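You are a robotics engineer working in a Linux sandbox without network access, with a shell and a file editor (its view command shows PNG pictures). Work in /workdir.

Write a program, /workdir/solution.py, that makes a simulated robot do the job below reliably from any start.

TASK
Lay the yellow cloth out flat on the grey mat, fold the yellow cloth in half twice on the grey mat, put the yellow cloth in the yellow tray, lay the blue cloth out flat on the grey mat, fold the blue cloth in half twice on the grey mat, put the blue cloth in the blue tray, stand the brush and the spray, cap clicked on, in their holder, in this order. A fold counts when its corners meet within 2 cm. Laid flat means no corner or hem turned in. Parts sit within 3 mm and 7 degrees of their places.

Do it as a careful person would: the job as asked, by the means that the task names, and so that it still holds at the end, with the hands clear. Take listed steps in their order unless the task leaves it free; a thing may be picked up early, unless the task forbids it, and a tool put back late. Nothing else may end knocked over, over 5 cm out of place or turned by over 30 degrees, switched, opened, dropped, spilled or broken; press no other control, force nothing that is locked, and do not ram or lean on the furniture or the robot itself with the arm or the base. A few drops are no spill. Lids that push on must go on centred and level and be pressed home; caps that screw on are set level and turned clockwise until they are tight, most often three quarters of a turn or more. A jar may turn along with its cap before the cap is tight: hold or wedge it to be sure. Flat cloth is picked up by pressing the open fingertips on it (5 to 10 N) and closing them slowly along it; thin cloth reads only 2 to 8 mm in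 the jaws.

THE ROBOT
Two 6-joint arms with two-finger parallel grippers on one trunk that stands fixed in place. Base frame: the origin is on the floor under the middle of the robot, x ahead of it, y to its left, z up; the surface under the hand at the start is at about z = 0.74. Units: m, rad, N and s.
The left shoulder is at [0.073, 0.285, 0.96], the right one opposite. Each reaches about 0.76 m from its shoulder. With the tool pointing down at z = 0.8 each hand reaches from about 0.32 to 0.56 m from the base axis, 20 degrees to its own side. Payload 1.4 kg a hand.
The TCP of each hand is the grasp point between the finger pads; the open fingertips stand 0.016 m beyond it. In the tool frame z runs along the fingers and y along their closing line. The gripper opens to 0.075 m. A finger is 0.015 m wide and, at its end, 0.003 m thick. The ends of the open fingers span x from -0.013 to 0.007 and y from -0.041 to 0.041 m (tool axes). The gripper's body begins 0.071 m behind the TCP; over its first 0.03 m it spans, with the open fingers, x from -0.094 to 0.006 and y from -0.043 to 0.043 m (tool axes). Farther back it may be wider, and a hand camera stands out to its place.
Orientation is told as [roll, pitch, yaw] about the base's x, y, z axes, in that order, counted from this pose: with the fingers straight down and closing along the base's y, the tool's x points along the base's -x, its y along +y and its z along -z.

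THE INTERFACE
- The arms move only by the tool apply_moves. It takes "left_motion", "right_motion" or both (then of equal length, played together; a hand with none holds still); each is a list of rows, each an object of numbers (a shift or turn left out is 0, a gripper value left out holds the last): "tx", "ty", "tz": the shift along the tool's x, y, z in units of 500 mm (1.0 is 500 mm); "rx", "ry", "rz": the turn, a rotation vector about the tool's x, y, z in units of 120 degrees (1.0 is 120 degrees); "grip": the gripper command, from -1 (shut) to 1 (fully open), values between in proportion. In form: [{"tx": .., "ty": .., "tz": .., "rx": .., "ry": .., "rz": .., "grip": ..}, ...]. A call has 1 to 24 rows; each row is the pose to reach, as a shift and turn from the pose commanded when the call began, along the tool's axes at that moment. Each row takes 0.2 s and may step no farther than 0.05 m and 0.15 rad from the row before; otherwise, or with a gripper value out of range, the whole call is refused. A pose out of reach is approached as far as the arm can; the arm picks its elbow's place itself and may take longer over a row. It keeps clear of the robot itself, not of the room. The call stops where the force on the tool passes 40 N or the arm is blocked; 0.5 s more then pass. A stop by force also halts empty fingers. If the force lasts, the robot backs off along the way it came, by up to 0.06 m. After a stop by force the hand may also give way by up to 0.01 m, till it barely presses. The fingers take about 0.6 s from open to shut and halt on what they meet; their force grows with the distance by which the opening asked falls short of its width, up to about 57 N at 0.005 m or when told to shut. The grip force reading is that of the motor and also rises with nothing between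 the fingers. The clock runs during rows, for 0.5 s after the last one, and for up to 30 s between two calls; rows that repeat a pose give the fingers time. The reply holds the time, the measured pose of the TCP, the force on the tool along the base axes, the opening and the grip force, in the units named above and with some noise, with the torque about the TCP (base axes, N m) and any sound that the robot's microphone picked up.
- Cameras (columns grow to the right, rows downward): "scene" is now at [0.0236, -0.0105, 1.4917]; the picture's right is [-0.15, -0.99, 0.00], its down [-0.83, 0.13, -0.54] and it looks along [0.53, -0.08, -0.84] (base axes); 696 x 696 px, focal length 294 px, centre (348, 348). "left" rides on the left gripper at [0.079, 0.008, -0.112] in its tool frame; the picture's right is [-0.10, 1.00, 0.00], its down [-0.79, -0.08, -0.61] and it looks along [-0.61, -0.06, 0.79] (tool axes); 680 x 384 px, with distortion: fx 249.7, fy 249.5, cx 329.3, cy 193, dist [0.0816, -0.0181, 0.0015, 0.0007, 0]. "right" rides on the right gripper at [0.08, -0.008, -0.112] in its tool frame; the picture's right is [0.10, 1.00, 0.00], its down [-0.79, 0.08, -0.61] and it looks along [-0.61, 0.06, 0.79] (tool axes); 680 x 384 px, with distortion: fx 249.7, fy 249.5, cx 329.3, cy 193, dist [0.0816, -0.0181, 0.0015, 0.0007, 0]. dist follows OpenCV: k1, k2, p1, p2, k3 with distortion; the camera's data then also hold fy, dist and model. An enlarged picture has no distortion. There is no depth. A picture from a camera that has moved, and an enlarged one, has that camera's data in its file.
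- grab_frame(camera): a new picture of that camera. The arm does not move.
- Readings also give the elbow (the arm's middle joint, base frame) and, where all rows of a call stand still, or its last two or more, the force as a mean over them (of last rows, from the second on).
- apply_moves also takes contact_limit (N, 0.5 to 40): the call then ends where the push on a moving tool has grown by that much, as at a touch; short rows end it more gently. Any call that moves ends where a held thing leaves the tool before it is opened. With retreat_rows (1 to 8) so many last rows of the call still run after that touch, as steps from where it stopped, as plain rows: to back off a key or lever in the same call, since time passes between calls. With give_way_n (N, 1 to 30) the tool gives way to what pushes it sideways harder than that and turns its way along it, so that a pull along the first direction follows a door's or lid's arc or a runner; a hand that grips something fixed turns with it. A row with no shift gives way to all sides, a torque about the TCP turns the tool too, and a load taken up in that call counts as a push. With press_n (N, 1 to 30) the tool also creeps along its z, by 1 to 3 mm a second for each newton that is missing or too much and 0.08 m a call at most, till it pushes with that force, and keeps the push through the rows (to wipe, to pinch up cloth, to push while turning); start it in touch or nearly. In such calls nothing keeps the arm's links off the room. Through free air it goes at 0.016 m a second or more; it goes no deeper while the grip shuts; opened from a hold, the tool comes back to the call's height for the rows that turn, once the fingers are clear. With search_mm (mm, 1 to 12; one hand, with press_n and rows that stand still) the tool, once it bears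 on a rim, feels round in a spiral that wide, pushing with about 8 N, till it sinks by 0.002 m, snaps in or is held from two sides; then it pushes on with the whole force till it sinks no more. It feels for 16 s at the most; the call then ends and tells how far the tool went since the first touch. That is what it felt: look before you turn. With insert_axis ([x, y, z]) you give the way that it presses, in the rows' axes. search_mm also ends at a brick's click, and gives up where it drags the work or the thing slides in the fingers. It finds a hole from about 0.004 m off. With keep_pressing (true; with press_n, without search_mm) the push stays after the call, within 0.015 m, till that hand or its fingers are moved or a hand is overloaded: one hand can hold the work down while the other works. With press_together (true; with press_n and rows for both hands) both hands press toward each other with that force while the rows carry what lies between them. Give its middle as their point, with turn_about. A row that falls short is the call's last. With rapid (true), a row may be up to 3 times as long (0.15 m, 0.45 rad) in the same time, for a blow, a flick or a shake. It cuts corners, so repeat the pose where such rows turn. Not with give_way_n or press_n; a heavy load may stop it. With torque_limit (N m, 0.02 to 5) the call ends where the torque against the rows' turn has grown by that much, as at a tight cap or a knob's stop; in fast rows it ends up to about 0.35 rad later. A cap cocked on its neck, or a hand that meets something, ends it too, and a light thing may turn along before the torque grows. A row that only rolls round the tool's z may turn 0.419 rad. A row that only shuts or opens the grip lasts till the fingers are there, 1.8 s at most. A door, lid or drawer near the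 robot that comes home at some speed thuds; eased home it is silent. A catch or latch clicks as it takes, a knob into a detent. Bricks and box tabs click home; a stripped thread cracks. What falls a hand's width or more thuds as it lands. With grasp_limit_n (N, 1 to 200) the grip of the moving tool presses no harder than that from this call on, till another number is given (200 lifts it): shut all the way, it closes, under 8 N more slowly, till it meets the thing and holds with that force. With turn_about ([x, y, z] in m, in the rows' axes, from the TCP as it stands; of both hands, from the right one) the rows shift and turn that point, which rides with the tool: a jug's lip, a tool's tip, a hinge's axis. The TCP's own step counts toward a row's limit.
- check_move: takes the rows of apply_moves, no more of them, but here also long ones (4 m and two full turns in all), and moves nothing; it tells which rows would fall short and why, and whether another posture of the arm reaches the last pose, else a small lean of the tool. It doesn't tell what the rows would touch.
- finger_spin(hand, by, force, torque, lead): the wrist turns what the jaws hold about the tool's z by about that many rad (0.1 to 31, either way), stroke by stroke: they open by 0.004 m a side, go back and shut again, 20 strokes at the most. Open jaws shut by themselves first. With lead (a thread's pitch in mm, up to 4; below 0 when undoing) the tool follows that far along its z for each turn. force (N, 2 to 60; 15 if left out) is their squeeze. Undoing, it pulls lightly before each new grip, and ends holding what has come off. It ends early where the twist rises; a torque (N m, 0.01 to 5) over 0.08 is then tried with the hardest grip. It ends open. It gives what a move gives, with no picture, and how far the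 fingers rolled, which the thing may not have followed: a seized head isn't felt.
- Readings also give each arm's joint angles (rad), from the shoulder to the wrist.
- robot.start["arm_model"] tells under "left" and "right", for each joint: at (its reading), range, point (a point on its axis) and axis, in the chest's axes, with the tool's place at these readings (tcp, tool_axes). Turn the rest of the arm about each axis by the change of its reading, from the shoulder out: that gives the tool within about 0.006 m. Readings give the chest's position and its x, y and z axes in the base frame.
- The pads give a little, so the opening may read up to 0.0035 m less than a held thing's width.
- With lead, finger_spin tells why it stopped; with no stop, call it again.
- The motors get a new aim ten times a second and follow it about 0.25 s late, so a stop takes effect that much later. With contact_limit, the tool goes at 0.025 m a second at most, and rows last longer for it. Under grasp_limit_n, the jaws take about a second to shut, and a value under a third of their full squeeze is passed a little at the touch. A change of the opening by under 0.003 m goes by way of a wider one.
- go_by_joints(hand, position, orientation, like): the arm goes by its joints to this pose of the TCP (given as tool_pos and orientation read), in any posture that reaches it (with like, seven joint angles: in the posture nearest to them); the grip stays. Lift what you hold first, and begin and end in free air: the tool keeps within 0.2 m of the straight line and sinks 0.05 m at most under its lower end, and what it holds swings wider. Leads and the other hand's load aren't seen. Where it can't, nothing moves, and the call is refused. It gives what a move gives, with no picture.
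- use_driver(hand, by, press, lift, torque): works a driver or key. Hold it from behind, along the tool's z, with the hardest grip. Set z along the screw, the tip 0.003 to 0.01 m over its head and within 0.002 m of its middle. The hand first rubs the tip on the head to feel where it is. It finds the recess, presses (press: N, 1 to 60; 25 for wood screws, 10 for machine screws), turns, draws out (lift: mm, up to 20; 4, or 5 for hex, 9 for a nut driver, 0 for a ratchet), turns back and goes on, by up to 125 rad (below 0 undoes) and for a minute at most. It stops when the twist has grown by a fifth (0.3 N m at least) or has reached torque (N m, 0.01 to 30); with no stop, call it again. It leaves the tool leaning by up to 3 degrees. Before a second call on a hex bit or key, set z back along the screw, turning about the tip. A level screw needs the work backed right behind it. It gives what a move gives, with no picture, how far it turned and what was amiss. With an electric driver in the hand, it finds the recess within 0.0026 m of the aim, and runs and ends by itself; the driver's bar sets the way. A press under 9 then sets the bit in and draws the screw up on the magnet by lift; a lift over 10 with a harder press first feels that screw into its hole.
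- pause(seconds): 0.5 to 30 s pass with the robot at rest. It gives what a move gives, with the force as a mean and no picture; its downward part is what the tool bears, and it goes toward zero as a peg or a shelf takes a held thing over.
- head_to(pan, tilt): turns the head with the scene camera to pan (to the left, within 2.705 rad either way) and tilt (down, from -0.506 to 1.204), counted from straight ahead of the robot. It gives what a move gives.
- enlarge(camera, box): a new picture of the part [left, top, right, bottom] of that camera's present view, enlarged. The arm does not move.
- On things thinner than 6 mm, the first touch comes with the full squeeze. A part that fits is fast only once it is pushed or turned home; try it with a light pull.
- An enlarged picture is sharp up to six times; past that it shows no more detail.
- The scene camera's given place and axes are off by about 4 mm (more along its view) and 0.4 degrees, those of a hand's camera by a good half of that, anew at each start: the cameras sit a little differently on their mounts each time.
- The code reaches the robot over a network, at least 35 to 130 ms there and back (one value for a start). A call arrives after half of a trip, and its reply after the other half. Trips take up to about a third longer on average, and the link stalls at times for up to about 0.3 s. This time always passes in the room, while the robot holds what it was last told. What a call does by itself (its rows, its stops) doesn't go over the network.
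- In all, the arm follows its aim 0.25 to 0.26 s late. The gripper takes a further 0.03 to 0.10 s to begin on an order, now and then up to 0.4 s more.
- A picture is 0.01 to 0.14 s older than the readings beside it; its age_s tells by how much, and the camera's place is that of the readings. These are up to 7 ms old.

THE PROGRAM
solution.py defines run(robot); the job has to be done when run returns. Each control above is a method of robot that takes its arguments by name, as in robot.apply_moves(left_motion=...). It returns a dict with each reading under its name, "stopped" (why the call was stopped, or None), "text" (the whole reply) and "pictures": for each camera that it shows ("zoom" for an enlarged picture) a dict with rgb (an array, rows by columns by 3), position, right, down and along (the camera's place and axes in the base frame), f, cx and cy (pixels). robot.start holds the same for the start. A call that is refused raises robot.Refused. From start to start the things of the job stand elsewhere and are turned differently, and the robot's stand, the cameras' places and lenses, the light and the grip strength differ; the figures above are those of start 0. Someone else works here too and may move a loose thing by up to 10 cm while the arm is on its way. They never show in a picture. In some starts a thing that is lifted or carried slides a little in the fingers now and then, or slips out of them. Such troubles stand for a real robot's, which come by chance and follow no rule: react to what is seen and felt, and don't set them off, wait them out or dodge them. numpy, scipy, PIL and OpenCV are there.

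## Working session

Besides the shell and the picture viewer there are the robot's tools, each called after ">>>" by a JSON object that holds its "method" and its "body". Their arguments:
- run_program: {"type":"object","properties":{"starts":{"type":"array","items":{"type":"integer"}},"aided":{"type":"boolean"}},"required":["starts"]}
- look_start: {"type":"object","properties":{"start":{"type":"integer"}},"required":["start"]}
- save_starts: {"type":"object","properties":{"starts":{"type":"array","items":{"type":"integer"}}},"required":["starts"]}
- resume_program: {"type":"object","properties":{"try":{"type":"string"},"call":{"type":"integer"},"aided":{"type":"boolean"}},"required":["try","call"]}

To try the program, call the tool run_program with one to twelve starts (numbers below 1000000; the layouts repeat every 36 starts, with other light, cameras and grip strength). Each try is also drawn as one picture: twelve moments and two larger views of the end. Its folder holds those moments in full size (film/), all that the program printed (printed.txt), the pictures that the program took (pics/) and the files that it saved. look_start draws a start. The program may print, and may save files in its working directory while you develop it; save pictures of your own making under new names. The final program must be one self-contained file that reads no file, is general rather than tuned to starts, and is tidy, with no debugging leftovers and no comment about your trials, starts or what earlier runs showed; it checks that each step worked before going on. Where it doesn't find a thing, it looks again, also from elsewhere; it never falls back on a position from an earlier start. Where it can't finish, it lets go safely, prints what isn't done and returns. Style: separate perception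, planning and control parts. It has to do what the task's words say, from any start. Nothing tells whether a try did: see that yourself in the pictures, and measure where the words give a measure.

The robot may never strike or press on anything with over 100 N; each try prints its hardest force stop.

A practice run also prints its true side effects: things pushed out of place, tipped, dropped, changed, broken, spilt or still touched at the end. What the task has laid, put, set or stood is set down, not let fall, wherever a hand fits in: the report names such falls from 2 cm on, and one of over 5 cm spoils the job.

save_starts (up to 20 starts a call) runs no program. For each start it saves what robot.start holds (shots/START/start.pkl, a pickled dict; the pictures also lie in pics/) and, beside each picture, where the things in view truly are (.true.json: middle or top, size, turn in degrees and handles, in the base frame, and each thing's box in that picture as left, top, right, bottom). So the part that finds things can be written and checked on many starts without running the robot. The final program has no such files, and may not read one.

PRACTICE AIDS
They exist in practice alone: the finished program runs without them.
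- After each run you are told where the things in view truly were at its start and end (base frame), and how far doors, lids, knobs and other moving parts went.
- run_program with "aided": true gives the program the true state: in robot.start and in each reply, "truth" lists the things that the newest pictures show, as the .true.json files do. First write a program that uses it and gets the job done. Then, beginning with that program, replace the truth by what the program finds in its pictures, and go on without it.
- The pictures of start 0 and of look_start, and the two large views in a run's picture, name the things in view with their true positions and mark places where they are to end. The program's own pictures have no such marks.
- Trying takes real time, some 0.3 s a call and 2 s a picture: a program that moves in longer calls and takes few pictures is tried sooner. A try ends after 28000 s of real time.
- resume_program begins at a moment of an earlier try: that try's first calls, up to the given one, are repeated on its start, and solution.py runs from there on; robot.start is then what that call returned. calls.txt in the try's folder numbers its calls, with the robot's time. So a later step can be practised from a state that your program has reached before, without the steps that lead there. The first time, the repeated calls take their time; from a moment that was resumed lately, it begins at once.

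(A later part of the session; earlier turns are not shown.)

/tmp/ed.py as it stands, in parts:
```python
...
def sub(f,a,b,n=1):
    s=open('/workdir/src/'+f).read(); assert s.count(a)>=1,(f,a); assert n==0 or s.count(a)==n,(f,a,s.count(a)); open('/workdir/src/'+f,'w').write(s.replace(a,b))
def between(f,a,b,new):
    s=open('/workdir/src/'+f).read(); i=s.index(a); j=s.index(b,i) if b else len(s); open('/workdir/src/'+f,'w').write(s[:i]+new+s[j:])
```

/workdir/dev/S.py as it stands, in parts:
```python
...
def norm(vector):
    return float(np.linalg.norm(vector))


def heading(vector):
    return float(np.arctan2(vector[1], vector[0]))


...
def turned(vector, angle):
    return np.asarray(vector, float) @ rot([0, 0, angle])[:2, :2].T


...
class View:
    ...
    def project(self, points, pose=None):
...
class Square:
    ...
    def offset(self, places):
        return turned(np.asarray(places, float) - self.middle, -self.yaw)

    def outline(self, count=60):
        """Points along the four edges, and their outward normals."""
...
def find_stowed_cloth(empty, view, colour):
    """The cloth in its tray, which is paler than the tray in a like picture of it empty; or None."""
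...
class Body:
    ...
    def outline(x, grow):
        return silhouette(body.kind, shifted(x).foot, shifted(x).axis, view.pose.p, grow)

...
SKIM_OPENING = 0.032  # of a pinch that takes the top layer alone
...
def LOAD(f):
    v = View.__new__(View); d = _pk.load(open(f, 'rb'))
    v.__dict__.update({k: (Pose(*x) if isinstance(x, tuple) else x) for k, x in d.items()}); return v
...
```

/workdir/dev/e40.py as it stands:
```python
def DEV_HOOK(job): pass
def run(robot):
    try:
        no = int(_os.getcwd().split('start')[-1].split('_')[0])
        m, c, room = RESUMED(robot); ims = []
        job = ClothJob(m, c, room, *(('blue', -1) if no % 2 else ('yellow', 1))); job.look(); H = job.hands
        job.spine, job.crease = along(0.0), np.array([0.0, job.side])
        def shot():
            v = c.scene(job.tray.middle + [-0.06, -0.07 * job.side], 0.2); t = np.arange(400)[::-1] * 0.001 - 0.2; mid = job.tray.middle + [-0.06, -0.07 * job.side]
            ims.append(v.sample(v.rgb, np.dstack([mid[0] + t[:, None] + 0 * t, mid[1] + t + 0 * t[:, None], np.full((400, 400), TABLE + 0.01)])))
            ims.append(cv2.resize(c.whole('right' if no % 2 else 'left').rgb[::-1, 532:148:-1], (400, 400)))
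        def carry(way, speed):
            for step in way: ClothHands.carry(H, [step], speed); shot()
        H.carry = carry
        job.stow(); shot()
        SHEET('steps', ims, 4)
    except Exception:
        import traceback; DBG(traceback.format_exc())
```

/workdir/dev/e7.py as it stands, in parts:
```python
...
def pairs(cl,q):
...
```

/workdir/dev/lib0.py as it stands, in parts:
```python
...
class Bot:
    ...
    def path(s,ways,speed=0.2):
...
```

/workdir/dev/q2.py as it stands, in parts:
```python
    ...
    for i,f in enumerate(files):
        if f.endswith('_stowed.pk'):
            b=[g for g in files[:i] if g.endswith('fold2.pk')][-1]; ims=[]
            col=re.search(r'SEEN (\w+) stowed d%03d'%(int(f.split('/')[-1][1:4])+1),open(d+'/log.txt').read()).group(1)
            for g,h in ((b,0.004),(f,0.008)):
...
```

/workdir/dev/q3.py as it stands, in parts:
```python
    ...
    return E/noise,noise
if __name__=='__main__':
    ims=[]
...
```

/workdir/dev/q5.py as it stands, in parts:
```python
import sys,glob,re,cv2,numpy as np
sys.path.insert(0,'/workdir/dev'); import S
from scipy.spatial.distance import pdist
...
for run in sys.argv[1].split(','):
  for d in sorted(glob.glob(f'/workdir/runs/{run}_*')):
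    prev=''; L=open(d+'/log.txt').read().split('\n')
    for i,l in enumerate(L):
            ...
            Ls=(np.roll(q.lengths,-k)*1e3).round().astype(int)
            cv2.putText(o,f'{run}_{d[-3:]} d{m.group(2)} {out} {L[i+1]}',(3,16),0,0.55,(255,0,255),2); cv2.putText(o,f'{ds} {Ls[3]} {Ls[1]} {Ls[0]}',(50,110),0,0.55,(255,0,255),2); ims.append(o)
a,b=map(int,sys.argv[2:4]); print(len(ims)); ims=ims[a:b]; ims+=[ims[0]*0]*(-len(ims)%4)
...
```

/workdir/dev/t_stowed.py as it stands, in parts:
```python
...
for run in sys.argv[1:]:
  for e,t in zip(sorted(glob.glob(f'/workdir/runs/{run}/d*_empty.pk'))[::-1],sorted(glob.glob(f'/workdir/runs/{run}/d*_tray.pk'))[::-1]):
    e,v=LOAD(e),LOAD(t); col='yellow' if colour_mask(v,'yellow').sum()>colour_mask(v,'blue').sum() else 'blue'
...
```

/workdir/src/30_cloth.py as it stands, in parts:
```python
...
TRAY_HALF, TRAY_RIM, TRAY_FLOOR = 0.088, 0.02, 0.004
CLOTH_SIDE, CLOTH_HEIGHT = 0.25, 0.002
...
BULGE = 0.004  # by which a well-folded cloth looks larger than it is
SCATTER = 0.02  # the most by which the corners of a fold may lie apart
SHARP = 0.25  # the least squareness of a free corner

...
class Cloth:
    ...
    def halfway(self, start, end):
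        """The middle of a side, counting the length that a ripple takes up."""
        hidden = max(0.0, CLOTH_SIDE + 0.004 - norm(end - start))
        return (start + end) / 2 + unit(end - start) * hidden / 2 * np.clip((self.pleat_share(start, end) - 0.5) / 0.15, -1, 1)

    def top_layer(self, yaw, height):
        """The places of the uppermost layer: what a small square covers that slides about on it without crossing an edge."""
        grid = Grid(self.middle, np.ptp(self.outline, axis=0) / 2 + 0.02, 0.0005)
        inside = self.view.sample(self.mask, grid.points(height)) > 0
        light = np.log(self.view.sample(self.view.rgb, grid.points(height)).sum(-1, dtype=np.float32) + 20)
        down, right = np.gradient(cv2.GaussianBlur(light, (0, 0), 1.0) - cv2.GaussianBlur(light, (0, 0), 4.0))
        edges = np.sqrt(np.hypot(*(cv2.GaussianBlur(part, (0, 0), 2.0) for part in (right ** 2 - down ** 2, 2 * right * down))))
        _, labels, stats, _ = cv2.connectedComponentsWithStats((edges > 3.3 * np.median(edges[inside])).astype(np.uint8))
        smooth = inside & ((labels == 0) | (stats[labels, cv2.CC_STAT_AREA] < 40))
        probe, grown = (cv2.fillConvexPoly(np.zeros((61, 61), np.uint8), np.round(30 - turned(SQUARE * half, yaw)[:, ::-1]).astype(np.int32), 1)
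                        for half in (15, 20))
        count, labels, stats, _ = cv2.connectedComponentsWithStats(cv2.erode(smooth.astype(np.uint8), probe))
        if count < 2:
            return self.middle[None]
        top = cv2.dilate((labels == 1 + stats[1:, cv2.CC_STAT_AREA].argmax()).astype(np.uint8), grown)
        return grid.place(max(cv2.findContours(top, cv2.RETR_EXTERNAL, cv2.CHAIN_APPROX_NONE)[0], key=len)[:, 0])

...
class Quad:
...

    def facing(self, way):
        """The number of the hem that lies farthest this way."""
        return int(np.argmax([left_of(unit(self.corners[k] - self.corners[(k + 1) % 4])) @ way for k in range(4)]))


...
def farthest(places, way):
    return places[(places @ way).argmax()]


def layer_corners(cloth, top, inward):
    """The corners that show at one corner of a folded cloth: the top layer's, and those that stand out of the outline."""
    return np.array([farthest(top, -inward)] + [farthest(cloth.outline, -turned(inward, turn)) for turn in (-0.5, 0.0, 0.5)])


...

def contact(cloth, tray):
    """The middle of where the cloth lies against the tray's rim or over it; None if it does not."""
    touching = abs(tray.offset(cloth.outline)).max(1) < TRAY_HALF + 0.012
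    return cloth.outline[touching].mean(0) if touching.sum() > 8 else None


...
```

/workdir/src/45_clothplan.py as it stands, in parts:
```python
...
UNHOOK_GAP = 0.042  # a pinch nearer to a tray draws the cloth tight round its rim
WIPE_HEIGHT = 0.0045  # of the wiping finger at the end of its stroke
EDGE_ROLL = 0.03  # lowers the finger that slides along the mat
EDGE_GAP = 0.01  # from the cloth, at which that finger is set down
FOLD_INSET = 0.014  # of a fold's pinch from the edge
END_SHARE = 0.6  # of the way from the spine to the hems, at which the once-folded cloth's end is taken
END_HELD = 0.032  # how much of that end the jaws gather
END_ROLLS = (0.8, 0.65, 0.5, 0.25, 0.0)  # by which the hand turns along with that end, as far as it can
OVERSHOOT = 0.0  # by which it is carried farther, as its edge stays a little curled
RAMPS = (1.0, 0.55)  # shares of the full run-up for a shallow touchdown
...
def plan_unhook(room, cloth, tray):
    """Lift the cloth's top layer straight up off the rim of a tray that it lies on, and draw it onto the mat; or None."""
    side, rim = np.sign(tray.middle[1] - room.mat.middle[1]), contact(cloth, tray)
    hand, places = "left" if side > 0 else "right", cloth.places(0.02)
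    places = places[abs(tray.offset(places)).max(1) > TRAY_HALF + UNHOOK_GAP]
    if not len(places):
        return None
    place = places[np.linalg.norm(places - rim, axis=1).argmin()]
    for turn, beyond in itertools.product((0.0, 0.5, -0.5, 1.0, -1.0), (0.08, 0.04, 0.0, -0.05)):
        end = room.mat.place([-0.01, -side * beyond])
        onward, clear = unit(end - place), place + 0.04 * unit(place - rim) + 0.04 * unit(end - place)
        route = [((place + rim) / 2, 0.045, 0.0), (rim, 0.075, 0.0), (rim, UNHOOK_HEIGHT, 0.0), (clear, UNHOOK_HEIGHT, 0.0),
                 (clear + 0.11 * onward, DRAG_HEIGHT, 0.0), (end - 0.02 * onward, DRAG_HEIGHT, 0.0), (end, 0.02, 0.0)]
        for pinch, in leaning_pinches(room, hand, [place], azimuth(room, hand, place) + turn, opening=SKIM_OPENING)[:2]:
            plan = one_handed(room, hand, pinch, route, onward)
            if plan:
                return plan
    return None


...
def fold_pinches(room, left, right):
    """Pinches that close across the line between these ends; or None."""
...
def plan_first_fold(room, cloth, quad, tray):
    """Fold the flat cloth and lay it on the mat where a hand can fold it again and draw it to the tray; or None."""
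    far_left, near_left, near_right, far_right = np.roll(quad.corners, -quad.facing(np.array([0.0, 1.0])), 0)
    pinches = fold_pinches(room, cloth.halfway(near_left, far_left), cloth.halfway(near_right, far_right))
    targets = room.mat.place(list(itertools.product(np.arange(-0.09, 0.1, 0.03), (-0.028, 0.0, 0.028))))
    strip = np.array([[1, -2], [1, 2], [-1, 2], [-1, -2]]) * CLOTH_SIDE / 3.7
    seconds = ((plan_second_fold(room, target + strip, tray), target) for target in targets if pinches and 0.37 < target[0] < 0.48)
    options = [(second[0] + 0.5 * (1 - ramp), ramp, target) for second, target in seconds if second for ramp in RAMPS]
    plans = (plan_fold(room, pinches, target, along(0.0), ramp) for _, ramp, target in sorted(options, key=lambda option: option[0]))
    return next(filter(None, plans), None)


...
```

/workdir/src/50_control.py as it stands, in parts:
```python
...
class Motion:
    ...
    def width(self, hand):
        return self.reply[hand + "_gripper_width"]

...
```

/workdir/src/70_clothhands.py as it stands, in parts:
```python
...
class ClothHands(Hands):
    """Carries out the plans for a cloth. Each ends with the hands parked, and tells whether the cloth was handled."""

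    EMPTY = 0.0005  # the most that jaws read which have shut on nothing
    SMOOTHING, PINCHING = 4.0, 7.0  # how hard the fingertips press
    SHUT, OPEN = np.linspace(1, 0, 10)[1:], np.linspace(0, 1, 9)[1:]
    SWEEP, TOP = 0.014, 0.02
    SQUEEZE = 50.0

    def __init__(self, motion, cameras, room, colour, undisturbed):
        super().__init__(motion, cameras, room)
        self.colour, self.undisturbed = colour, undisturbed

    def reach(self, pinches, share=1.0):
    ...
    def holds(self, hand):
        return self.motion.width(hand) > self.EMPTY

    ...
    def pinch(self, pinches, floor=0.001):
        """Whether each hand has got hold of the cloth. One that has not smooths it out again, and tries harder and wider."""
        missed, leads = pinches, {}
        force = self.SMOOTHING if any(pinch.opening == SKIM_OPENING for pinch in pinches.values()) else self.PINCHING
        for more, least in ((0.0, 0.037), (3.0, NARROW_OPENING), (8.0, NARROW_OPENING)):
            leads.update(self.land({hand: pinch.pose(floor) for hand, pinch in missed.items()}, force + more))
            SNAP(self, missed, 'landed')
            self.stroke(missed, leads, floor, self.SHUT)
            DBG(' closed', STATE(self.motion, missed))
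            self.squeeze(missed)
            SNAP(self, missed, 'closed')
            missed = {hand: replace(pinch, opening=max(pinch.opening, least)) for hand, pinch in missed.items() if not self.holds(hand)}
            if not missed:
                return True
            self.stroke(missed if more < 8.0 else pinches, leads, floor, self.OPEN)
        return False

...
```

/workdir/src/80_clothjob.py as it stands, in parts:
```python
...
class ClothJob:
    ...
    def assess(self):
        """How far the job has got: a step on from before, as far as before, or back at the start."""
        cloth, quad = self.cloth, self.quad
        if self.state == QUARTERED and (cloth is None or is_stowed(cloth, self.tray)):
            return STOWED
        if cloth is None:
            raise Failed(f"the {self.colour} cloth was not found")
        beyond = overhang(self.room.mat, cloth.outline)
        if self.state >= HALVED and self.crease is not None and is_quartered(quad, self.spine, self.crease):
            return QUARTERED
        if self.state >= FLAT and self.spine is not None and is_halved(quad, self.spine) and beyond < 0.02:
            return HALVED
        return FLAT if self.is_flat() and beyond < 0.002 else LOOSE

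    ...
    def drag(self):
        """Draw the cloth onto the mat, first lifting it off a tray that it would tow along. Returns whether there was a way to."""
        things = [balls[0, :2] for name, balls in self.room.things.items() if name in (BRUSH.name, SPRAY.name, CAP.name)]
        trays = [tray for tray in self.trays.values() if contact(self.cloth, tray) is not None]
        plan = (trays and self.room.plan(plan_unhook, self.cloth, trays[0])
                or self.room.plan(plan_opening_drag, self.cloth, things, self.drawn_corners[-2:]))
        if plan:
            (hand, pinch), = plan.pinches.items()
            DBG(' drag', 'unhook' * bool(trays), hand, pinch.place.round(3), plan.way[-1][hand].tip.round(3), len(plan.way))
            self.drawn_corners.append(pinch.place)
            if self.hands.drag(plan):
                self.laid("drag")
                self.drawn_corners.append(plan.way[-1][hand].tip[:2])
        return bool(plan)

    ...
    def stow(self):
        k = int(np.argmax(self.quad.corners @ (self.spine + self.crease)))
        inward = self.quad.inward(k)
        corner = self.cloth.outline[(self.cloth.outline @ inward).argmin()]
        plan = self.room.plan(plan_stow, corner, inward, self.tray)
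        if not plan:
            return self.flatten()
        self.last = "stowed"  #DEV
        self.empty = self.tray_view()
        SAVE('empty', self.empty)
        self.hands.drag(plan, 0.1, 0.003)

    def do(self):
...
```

View /tmp/a.png

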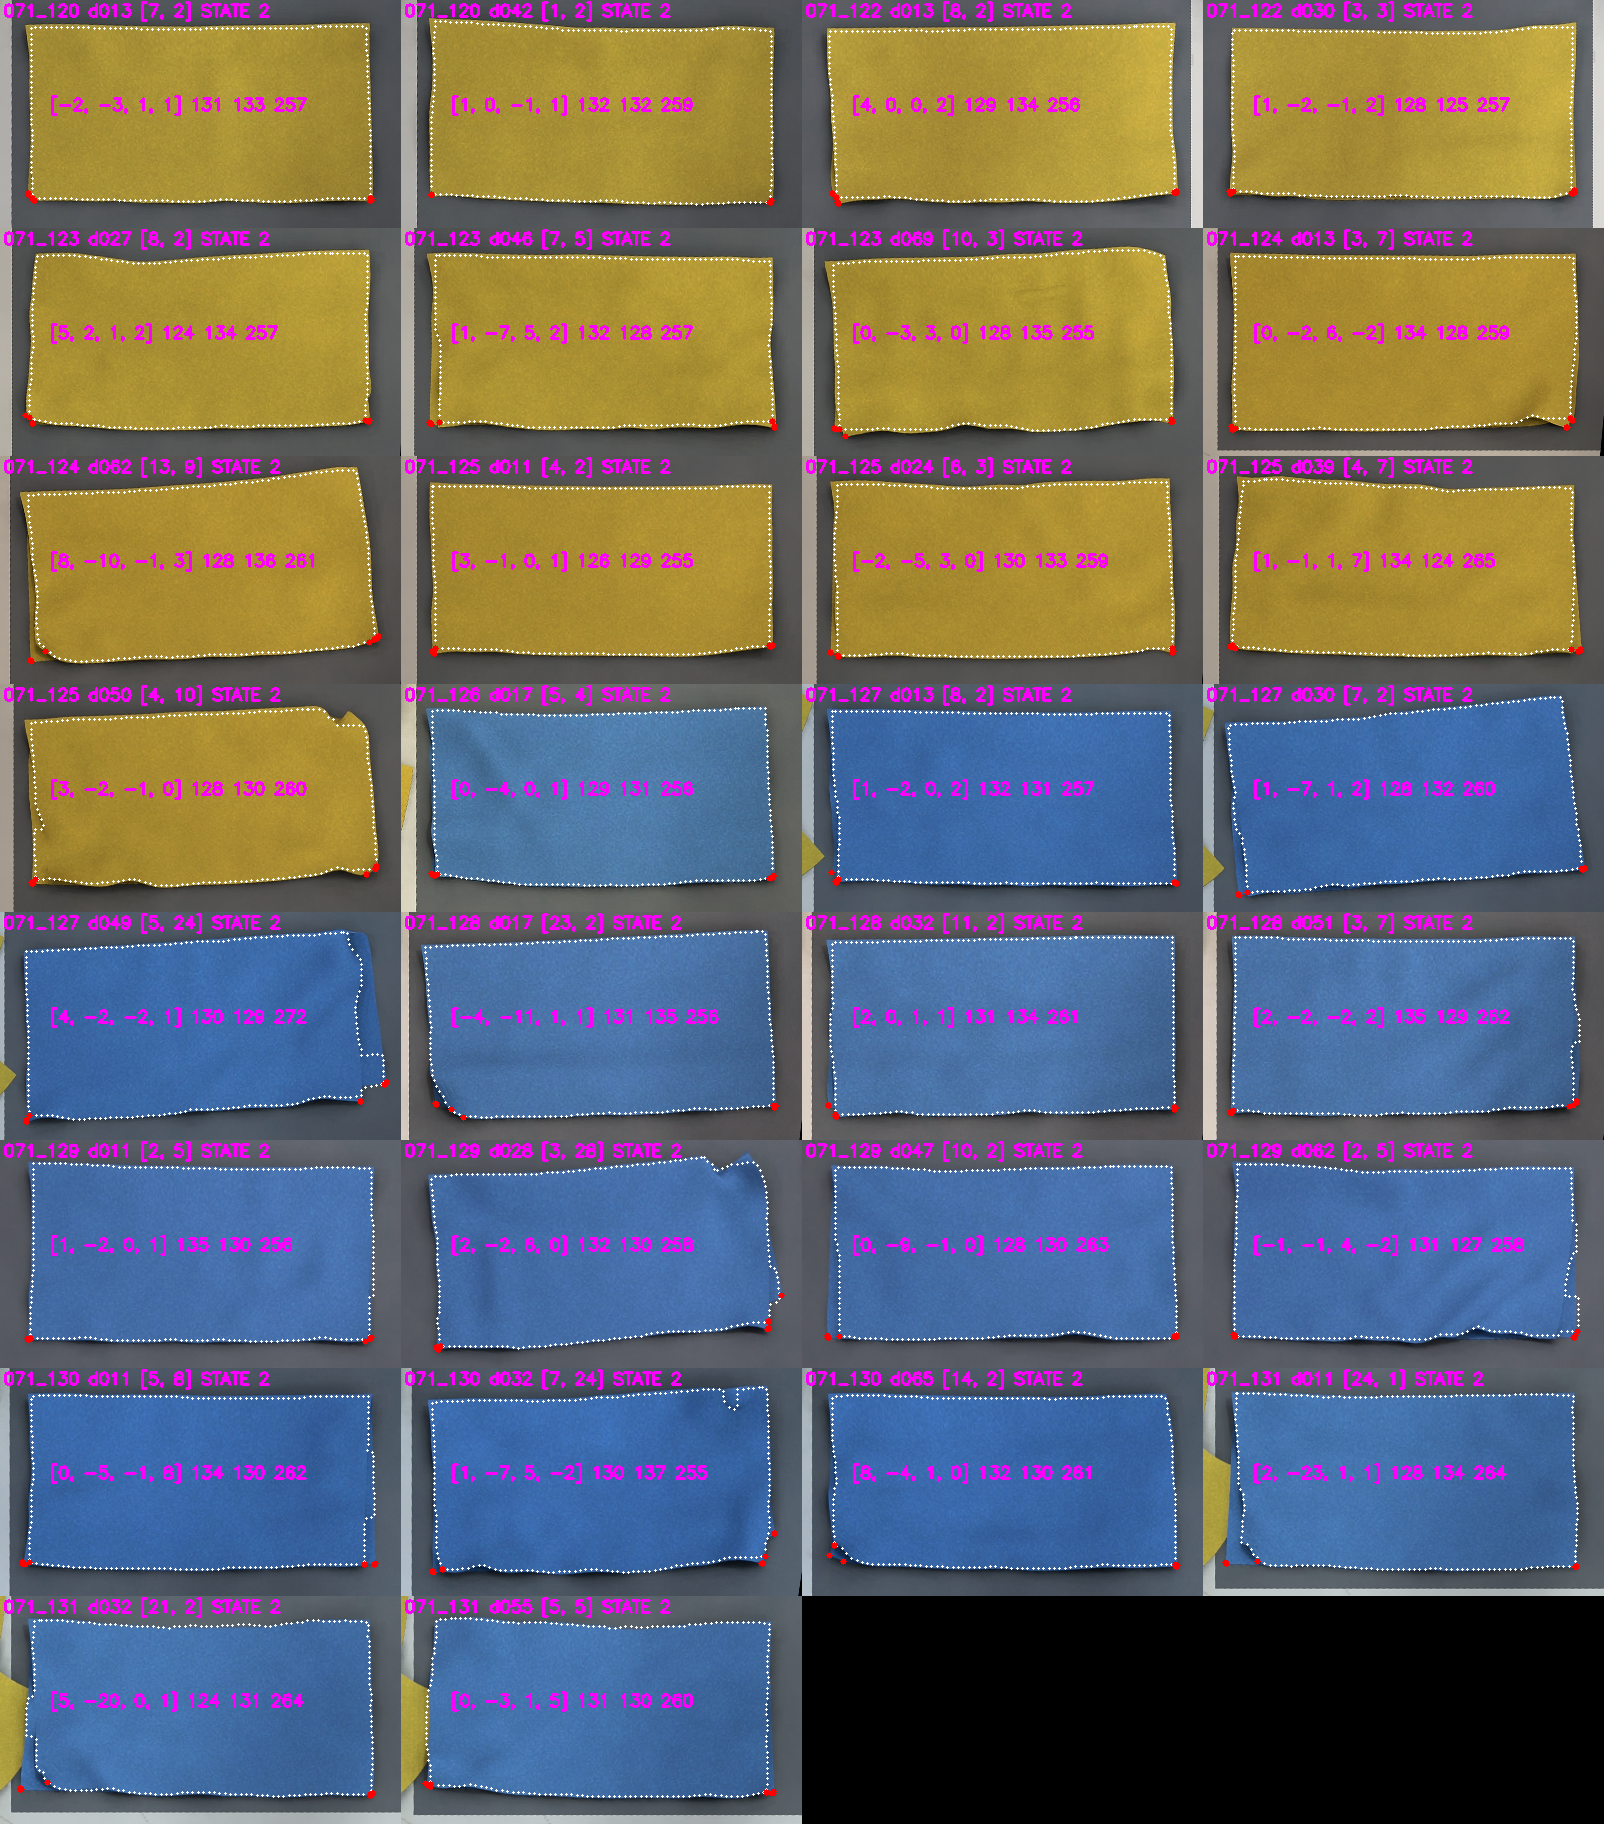

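```bash
cd /workdir && cat > dev/q6.py <<'EOF'
import sys,glob,re,cv2,numpy as np
sys.path.insert(0,'/workdir/dev'); import S
from scipy.spatial.distance import pdist
def stowed(runs):
  for run in runs:
    for d in sorted(glob.glob(f'/workdir/runs/{run}_*')):
        files=sorted(glob.glob(d+'/d*.pk'))
        for i,f in enumerate(files):
            if f.endswith('_stowed.pk') and files[i-1].endswith('empty.pk'):
                col=re.search(r'SEEN (\w+) stowed d%03d'%(int(f.split('/')[-1][1:4])+1),open(d+'/log.txt').read()).group(1)
                e,v=S.LOAD(files[i-1]),S.LOAD(f)
                if e.rgb.shape==v.rgb.shape and np.allclose(e.project([[0.6,0,0.74]]),v.project([[0.6,0,0.74]]),atol=2): yield f'{run}_{d[-3:]} '+f.split('/')[-1][:4],col,e,v
if __name__=='__main__':
  ims=[]
  for name,col,e,v in stowed(sys.argv[1].split(',')):
    b,n=(np.ptp(np.log(cv2.GaussianBlur(p.rgb,(0,0),1.5)+8.0),axis=-1) for p in (e,v))
    cl=S.find_stowed_cloth(e,v,col); o=v.rgb.copy(); cv2.drawContours(o,cv2.findContours(cl.mask,0,1)[0],-1,(255,0,0),1)
    D=np.clip(128+(b-n)*600,0,255).astype(np.uint8); o=np.hstack([o,np.dstack([D]*3)]); o=cv2.resize(o,(760,380),interpolation=cv2.INTER_AREA)[30:350]; cv2.putText(o,name,(3,16),0,0.55,(255,0,255),2); ims.append(o)
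  a,b=map(int,sys.argv[2:4]); print(len(ims)); ims=ims[a:b]; ims+=[ims[0]*0]*(-len(ims)%2)
  cv2.imwrite('/tmp/a.png',np.vstack([np.hstack(ims[k:k+2]) for k in range(0,len(ims),2)])[...,::-1])
EOF
python3 dev/q6.py 068 0 8
```

```text
10
```

View /tmp/a.png

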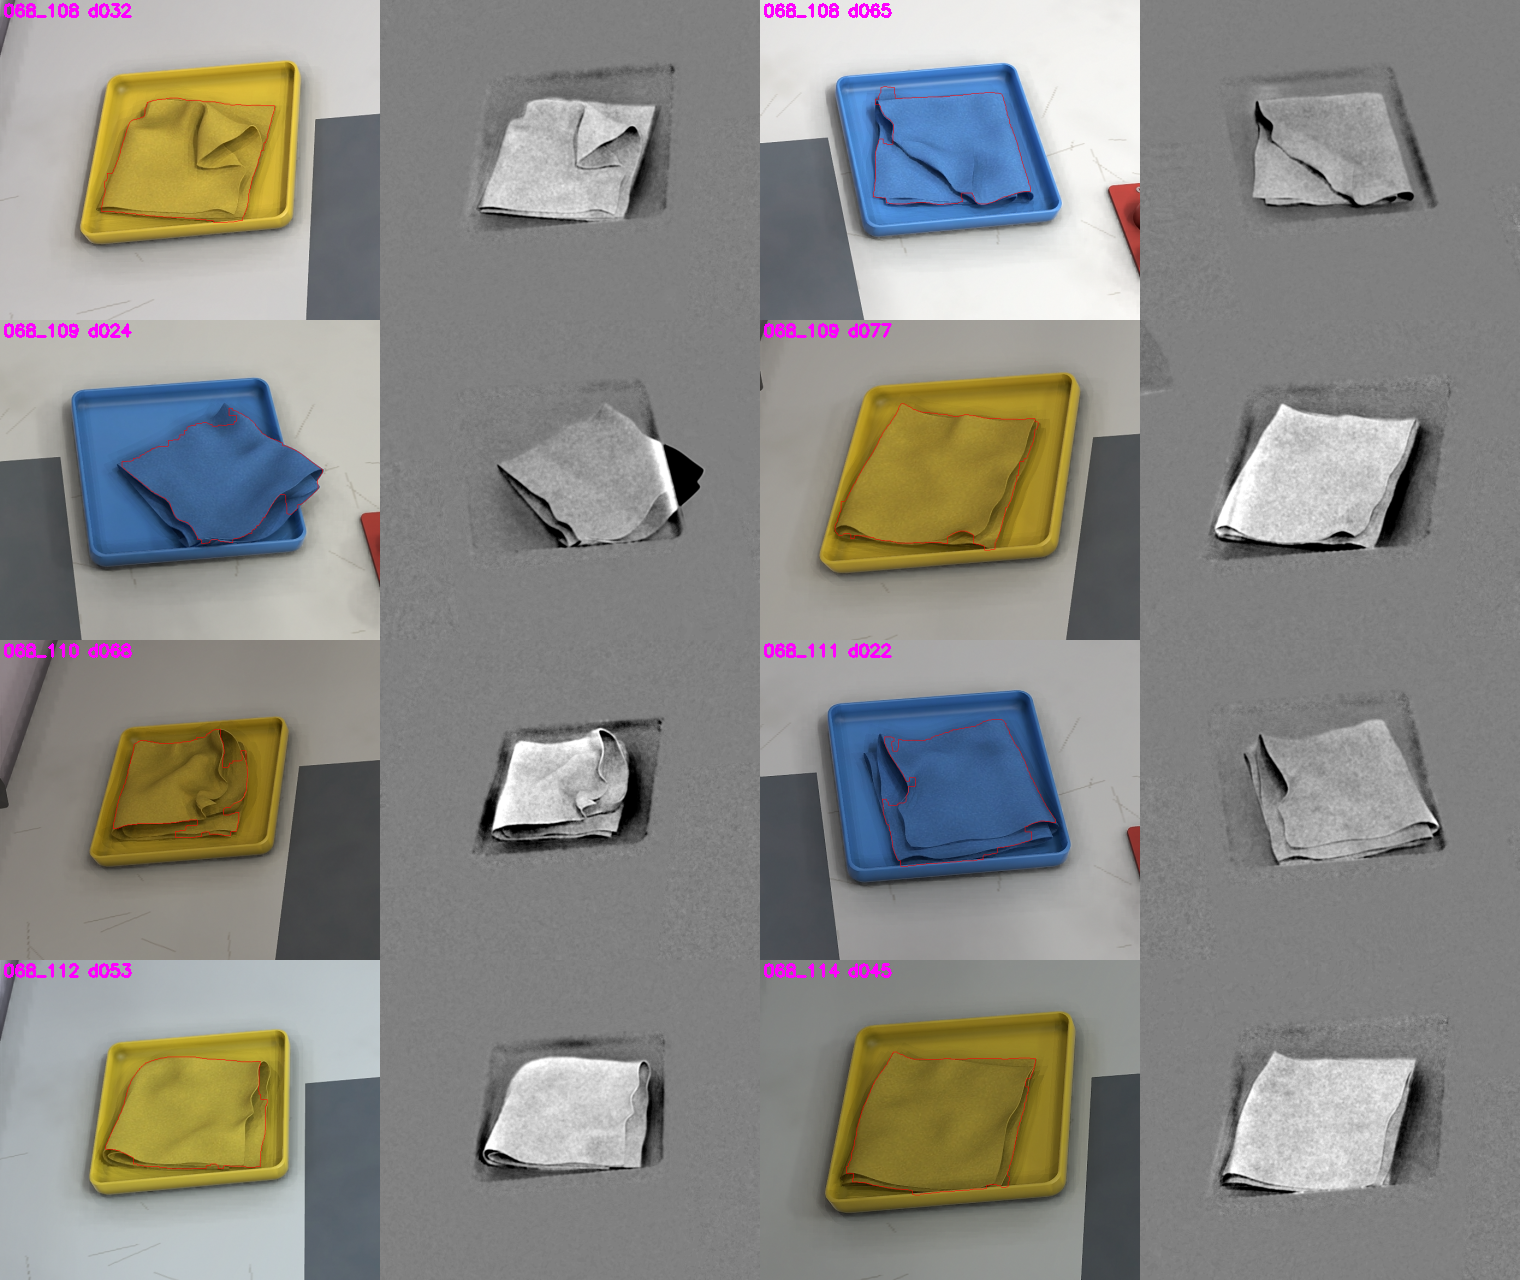

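```bash
cd /workdir && cat > /tmp/ed4.py <<'EOF'
import sys; sys.path.insert(0,'/workdir/dev')
from ed import *
between('30_cloth.py','def layer_corners(','def contact(','''def fold_gaps(cloth, quad, fold, layers):
    """How far apart the corners lie that are to meet opposite this fold, covered ones too; by the number of the corner."""
    first, gaps = quad.facing(-fold), {}
    top = cloth.top_layer(heading(quad.inward(first)) + np.pi / 4, cloth.height + (layers - 1) * CLOTH_HEIGHT)
    for k, root in np.array([[first, first - 1], [first + 1, first + 2]]) % 4:
        corners = np.array([farthest(top, -quad.inward(k))] + [farthest(cloth.outline, -turned(quad.inward(k), turn)) for turn in (-0.35, 0.35)])
        lengths = np.linalg.norm(corners - quad.corners[root], axis=1)
        gaps[k] = max(np.linalg.norm(corners - corners[:, None], axis=-1).max(), lengths[0] + lengths.max() - CLOTH_SIDE - BULGE)
    return gaps


def is_halved(cloth, quad, spine):
    """Whether the cloth lies double with its fold this way, and its corners meet in pairs."""
    sides = np.roll(quad.lengths, -quad.facing(spine)) - [CLOTH_SIDE, CLOTH_SIDE / 2] * 2
    return (abs(sides - BULGE).max() < 0.018 and quad.corner_gaps.max() < 0.016 and quad.hem_gaps.max() < 0.014
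            and max(fold_gaps(cloth, quad, spine, 2).values()) < SCATTER)


def is_quartered(cloth, quad, spine, crease):
    """Whether the cloth lies in four layers with its folds these ways, and its corners meet with room to spare."""
    if abs(quad.lengths - CLOTH_SIDE / 2 - BULGE).max() > 0.02 or quad.corner_gaps.max() > 0.02 or quad.hem_gaps.max() > 0.012:
        return False
    gaps = fold_gaps(cloth, quad, crease, 4)
    return gaps.get(quad.corner(-spine - crease), np.inf) < SCATTER - SPARE and max(gaps.values()) < SCATTER + SPARE


def is_stowed(cloth, quad, spine, crease, tray):
    """Whether the cloth lies within the tray, still folded."""
    return (abs(tray.offset(cloth.outline)).max() < TRAY_HALF + 0.02 and 0.012 < cloth.area < 0.021
            and fold_gaps(cloth, quad, crease, 4).get(quad.corner(-spine - crease), np.inf) < SCATTER + SPARE)


''')
sub('30_cloth.py','''SCATTER = 0.02  # the most by which the corners of a fold may lie apart
''','''SCATTER, SPARE = 0.02, 0.0025  # the most by which the corners of a fold may lie apart, and how well that is seen
''')
sub('30_cloth.py','''    def facing(self, way):
''','''    def corner(self, way):
        """The number of the corner that lies farthest this way."""
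        return int(np.argmax(self.corners @ way))

    def facing(self, way):
''')
sub('30_cloth.py','''        count, labels, stats, _ = cv2.connectedComponentsWithStats(cv2.erode(smooth''','''        count, labels, stats, _ = cv2.connectedComponentsWithStats(cv2.erode(smooth''')
sub('80_clothjob.py','is_stowed(cloth, self.tray)','is_stowed(cloth, quad, self.spine, self.crease, self.tray)')
sub('80_clothjob.py','is_quartered(quad, self.spine, self.crease)','is_quartered(cloth, quad, self.spine, self.crease)')
sub('80_clothjob.py','is_halved(quad, self.spine)','is_halved(cloth, quad, self.spine)')
sub('80_clothjob.py','''        k = int(np.argmax(self.quad.corners @ (self.spine + self.crease)))
        inward = self.quad.inward(k)
        corner = self.cloth.outline[(self.cloth.outline @ inward).argmin()]
        plan = self.room.plan(plan_stow, corner, inward, self.tray)
''','''        inward = self.quad.inward(self.quad.corner(self.spine + self.crease))
        plan = self.room.plan(plan_stow, farthest(self.cloth.outline, -inward), inward, self.tray)
''')
sub('80_clothjob.py','''        self.hands.drag(plan, 0.1, 0.003)
''','''        if self.hands.drag(plan, 0.1, 0.003):
            self.spine, self.crease = turned(np.array([self.spine, self.crease]), heading(plan.onward) - heading(-inward))
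''')
sub('80_clothjob.py','if self.hands.drag(plan):','if self.hands.drag(plan, floor=self.cloth.height - 0.001):')
sub('45_clothplan.py','''    places = places[abs(tray.offset(places)).max(1) > TRAY_HALF + UNHOOK_GAP]
    if not len(places):
''','''    beyond = abs(tray.offset(places)).max(1) - TRAY_HALF
    places = places[beyond > UNHOOK_GAP if (beyond > UNHOOK_GAP).any() else beyond < -UNHOOK_GAP]
    if not len(places):
''')
sub('45_clothplan.py','"""Lift the cloth\'s top layer straight up off the rim of a tray that it lies on, and draw it onto the mat; or None."""','"""Lift the cloth\'s top layer straight up off a tray that it lies on or in, and draw it onto the mat; or None."""')
sub('45_clothplan.py','EDGE_ROLL = 0.03 ','EDGE_ROLL = 0.045 ')
sub('45_clothplan.py','END_HELD = 0.032 ','END_HELD = 0.04 ')
sub('45_clothplan.py','OVERSHOOT = 0.0  # by which it is carried farther, as its edge stays a little curled','OVERSHOOT = 0.015  # by which it is carried farther, as the outer layer lags')
sub('45_clothplan.py','''    pinches = fold_pinches(room, cloth.halfway(near_left, far_left), cloth.halfway(near_right, far_right))
''','''    pinches = fold_pinches(room, *np.array([cloth.halfway(near_left, far_left), cloth.halfway(near_right, far_right)]) - [FOLD_LEAD, 0.0])
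''')
sub('45_clothplan.py','''END_SHARE = ''','''FOLD_LEAD = 0.002  # by which the half that ends on top gains on the other
END_SHARE = ''')
sub('70_clothhands.py','''    SMOOTHING, PINCHING = 4.0, 7.0  # how hard the fingertips press
''','''    JAMMED = 0.0073  # the least that jaws read which have shut on the edge of one layer and missed the other
    SMOOTHING, PINCHING, GATHERING = 4.0, 7.0, 11.0  # how hard the fingertips press
''')
sub('70_clothhands.py','''        missed, leads = pinches, {}
        force = self.SMOOTHING if any(pinch.opening == SKIM_OPENING for pinch in pinches.values()) else self.PINCHING
''','''        missed, leads, (first, *_) = pinches, {}, pinches.values()
        force = self.GATHERING if first.anchor else self.SMOOTHING if first.opening == SKIM_OPENING else self.PINCHING
''')
sub('70_clothhands.py','''            missed = {hand: replace(pinch, opening=max(pinch.opening, least)) for hand, pinch in missed.items() if not self.holds(hand)}
''','''            missed = {hand: replace(pinch, opening=max(pinch.opening, least)) for hand, pinch in missed.items()
                      if not self.holds(hand) or pinch.anchor and not more and self.motion.width(hand) > self.JAMMED}
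''')
EOF
python3 /tmp/ed4.py; python3 build.py dev/e40.py; awk '/    def press/,/^class Cameras/' src/50_control.py; python3 dev/hist.py 071 | cut -c1-420
```

```text
    def press(self, poses, force):
        """From just above, press down at these true poses. Returns the leads that keep the push."""
        lags = {hand: self.lead(hand) for hand in poses}
        leads = {hand: lags[hand].led(self.arms[hand].give(pose, -force * UP)) for hand, pose in poses.items()}
        rows = self.steps({hand: [pose] for hand, pose in poses.items()}, 0.1, leads=lags)
        for hand, pose in poses.items():
            touch, opening = rows[hand][-1]
            push = self.arms[hand].reading_for(pose).led(leads[hand])
            rows[hand] += [(touch, opening), (push, opening)]
        self.play(rows)
        return leads

    def settle(self, goals, reach=0.0015, turn=0.006, tries=4):
        """Push the commands on until the hands, which trail them, stand at these true poses."""
        goals = {hand: self.arms[hand].reading_for(pose) for hand, pose in goals.items()}
        for _ in range(tries):
            steps = {}
            for hand, goal in goals.items():
                arm, now = self.arms[hand], self.reading(hand)
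                if norm(goal.tip - now.tip) > reach or norm(rot_vector(goal.R @ now.R.T)) > turn:
                    q, aimed = arm.joints(now), arm.joints(self.command[hand])
                    error = np.clip(arm.joints(goal) - q, -0.03, 0.03)
                    lead = np.sign(error) * np.clip(np.sign(error) * (aimed - q), 0.6 * arm.LAG, 3 * arm.LAG)
                    aim = arm.chain(np.where(abs(error) > min(0.0012, reach), q + error + lead, aimed))[0]
                    steps[hand] = [(aim, self.opening[hand])]
            if not steps:
                return None
            cut = self.play(steps)
            if cut:
                return cut
        return None

    def grip(self, openings, rows=1, **options):
        """Take the jaws to these openings evenly, with the hands standing still."""
        return self.play({hand: [(self.command[hand], self.opening[hand] + (goal - self.opening[hand]) * (k + 1) / rows)
                                 for k in range(rows)] for hand, goal in openings.items()}, **options)


class Cameras:
120 heap:306 drag:609 stretch:628 corner_wipe:630 shift:636=F fold1:338=H over:184 fold2:184 skim:405 hang:606 hang:609 stretch:617 corner_pull:594 corner_wipe:597 turn:548 corner_pull:529 corner_wipe:535 hang:631=F fold1:339=H over:158 fold2:160=Q skim:233 skim:313 skim:298 skim:577 hang:623 corner_wipe:620 corner_wipe:613 stretch:628 turn:511 corner_wipe:508 hang:581 FAILED time
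121 heap:246 drag:618 shift:633 hang:632 corner_wipe:625=F turn:530 corner_wipe:529 hang:647=F corner_wipe:644=F hang:644=F corner_wipe:642=F hang:639=F hang:646=F corner_wipe:645=F hang:632=F hang:641=F hang:641=F hang:644=F hang:637=F hang:613 stretch:636=F hang:641=F hang:641=F hang:643=F hang:643=F hang:635=F hang:596 FAILED time
122 heap:269 drag:558 stretch:572 stretch:586 hang:635=F fold1:336=H over:168 fold2:167=Q fold2:175 skim:274 skim:301 skim:641=F fold1:325=H over:149 fold2:161=Q skim:518 hang:574 stretch:579 hang:572 stretch:566 stretch:564 shift:565 hang:565 skim:594 stretch:606 corner_pull:576 stretch:597 corner_wipe:592 FAILED time
123 heap:281 DIST heap:281 drag:587 hang:624 stretch:637 corner_wipe:635 corner_wipe:633 turn:553 corner_wipe:551 hang:600 stretch:635=F fold1:330=H over:169 fold2:169=Q skim:212 skim:437 hang:586 hang:585 stretch:629=F fold1:332=H over:210 fold2:217 skim:270 skim:298 skim:405 hang:510 stretch:567 stretch:595 hang:631=F fold1:333=H {551 apply_moves stopped in row 3 (left hand):} over:188 fold2:189 FAILED time
124 heap:293 drag:573 hang:628 corner_wipe:631 shift:640=F fold1:339=H over:166 fold2:166=Q skim:554 hang:567 stretch:567 hang:621 stretch:634 corner_wipe:628 turn:556 corner_wipe:551 corner_wipe:551 hang:504 hang:618 corner_wipe:615 hang:583 stretch:631 corner_wipe:629 hang:510 stretch:621 stretch:638 corner_wipe:633 shift:639=F fold1:338=H over:182 fold2:182=Q skim:308 FAILED time
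125 heap:325 drag:566 stretch:566 hang:644=F fold1:324=H over:166 fold2:166=Q skim:292 skim:620=F fold1:334=H over:171 fold2:171=Q skim:249 skim:376 skim:629=F fold1:331=H over:214 fold2:215 skim:606=F fold1:327=H over:226 fold2:233 {426 apply_moves right hand out of reach, appr} skim:270 skim:539 hang:591 FAILED time
126 heap:177 drag:169 skim:429 hang:601 stretch:619 stretch:624 shift:626=F fold1:328=H over:211 fold2:214 skim:572 stretch:556 stretch:567 corner_pull:569 hang:556 hang:570 {314 apply_moves right hand out of reach, appr} {315 apply_moves right hand out of reach, appr} {316 apply_moves right hand out of reach, appr} {317 apply_moves right hand out of reach, appr} {318 apply_moves right hand out of reach, appr} {319 a
127 heap:181 drag:253 skim:565 stretch:548 hang:620=F fold1:337=H over:169 fold2:171=Q skim:530 hang:536 hang:596 stretch:628=F fold1:336=H over:168 fold2:172 skim:499 hang:519 hang:588 stretch:592 stretch:605=F fold1:340=H over:236 fold2:233 skim:286 skim:574 hang:520 FAILED time
128 heap:178 drag:250 skim:584 stretch:589 hang:577 stretch:580 hang:645=F fold1:340=H over:169 fold2:171=Q skim:501 hang:508 hang:630=F fold1:343=H over:187 fold2:189 skim:489 hang:529 hang:620 stretch:626 corner_wipe:621=F fold1:340=H over:177 fold2:177=Q {468 apply_moves right hand out of reach, appr} skim:430 hang:546 FAILED time
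129 heap:183 drag:422 hang:583 stretch:641=F fold1:339=H over:166 fold2:175 fold2:176 skim:387 hang:585 stretch:616=F fold1:328=H over:173 fold2:173=Q skim:181 skim:333 skim:541 hang:575 stretch:626=F fold1:335=H over:161 fold2:168=Q skim:486 hang:611 stretch:628=F fold1:332=H over:172 fold2:172=Q FAILED time
130 heap:192 drag:595 stretch:595 hang:630=F fold1:341=H over:171 fold2:171=Q skim:460 skim:462 hang:438 hang:619 hang:597 stretch:631=F fold1:338=H over:162 fold2:165=Q skim:577 hang:623 corner_wipe:621 corner_wipe:620 turn:523 corner_wipe:521 hang:581 stretch:599 stretch:595 hang:617 {490 apply_moves left hand out of reach, appro} {491 apply_moves left hand out of reach, appro} {492 apply_moves left hand out of rea
131 heap:186 drag:333 skim:501 hang:625=F fold1:339=H over:175 fold2:177=Q skim:520 hang:550 stretch:582 stretch:584 hang:582 stretch:626=F fold1:334=H over:194 fold2:197 skim:404 hang:293 skim:566 stretch:575 stretch:575 hang:570 stretch:627=F fold1:332=H over:165 fold2:167=Q fold2:167 fold2:161 FAILED time
```

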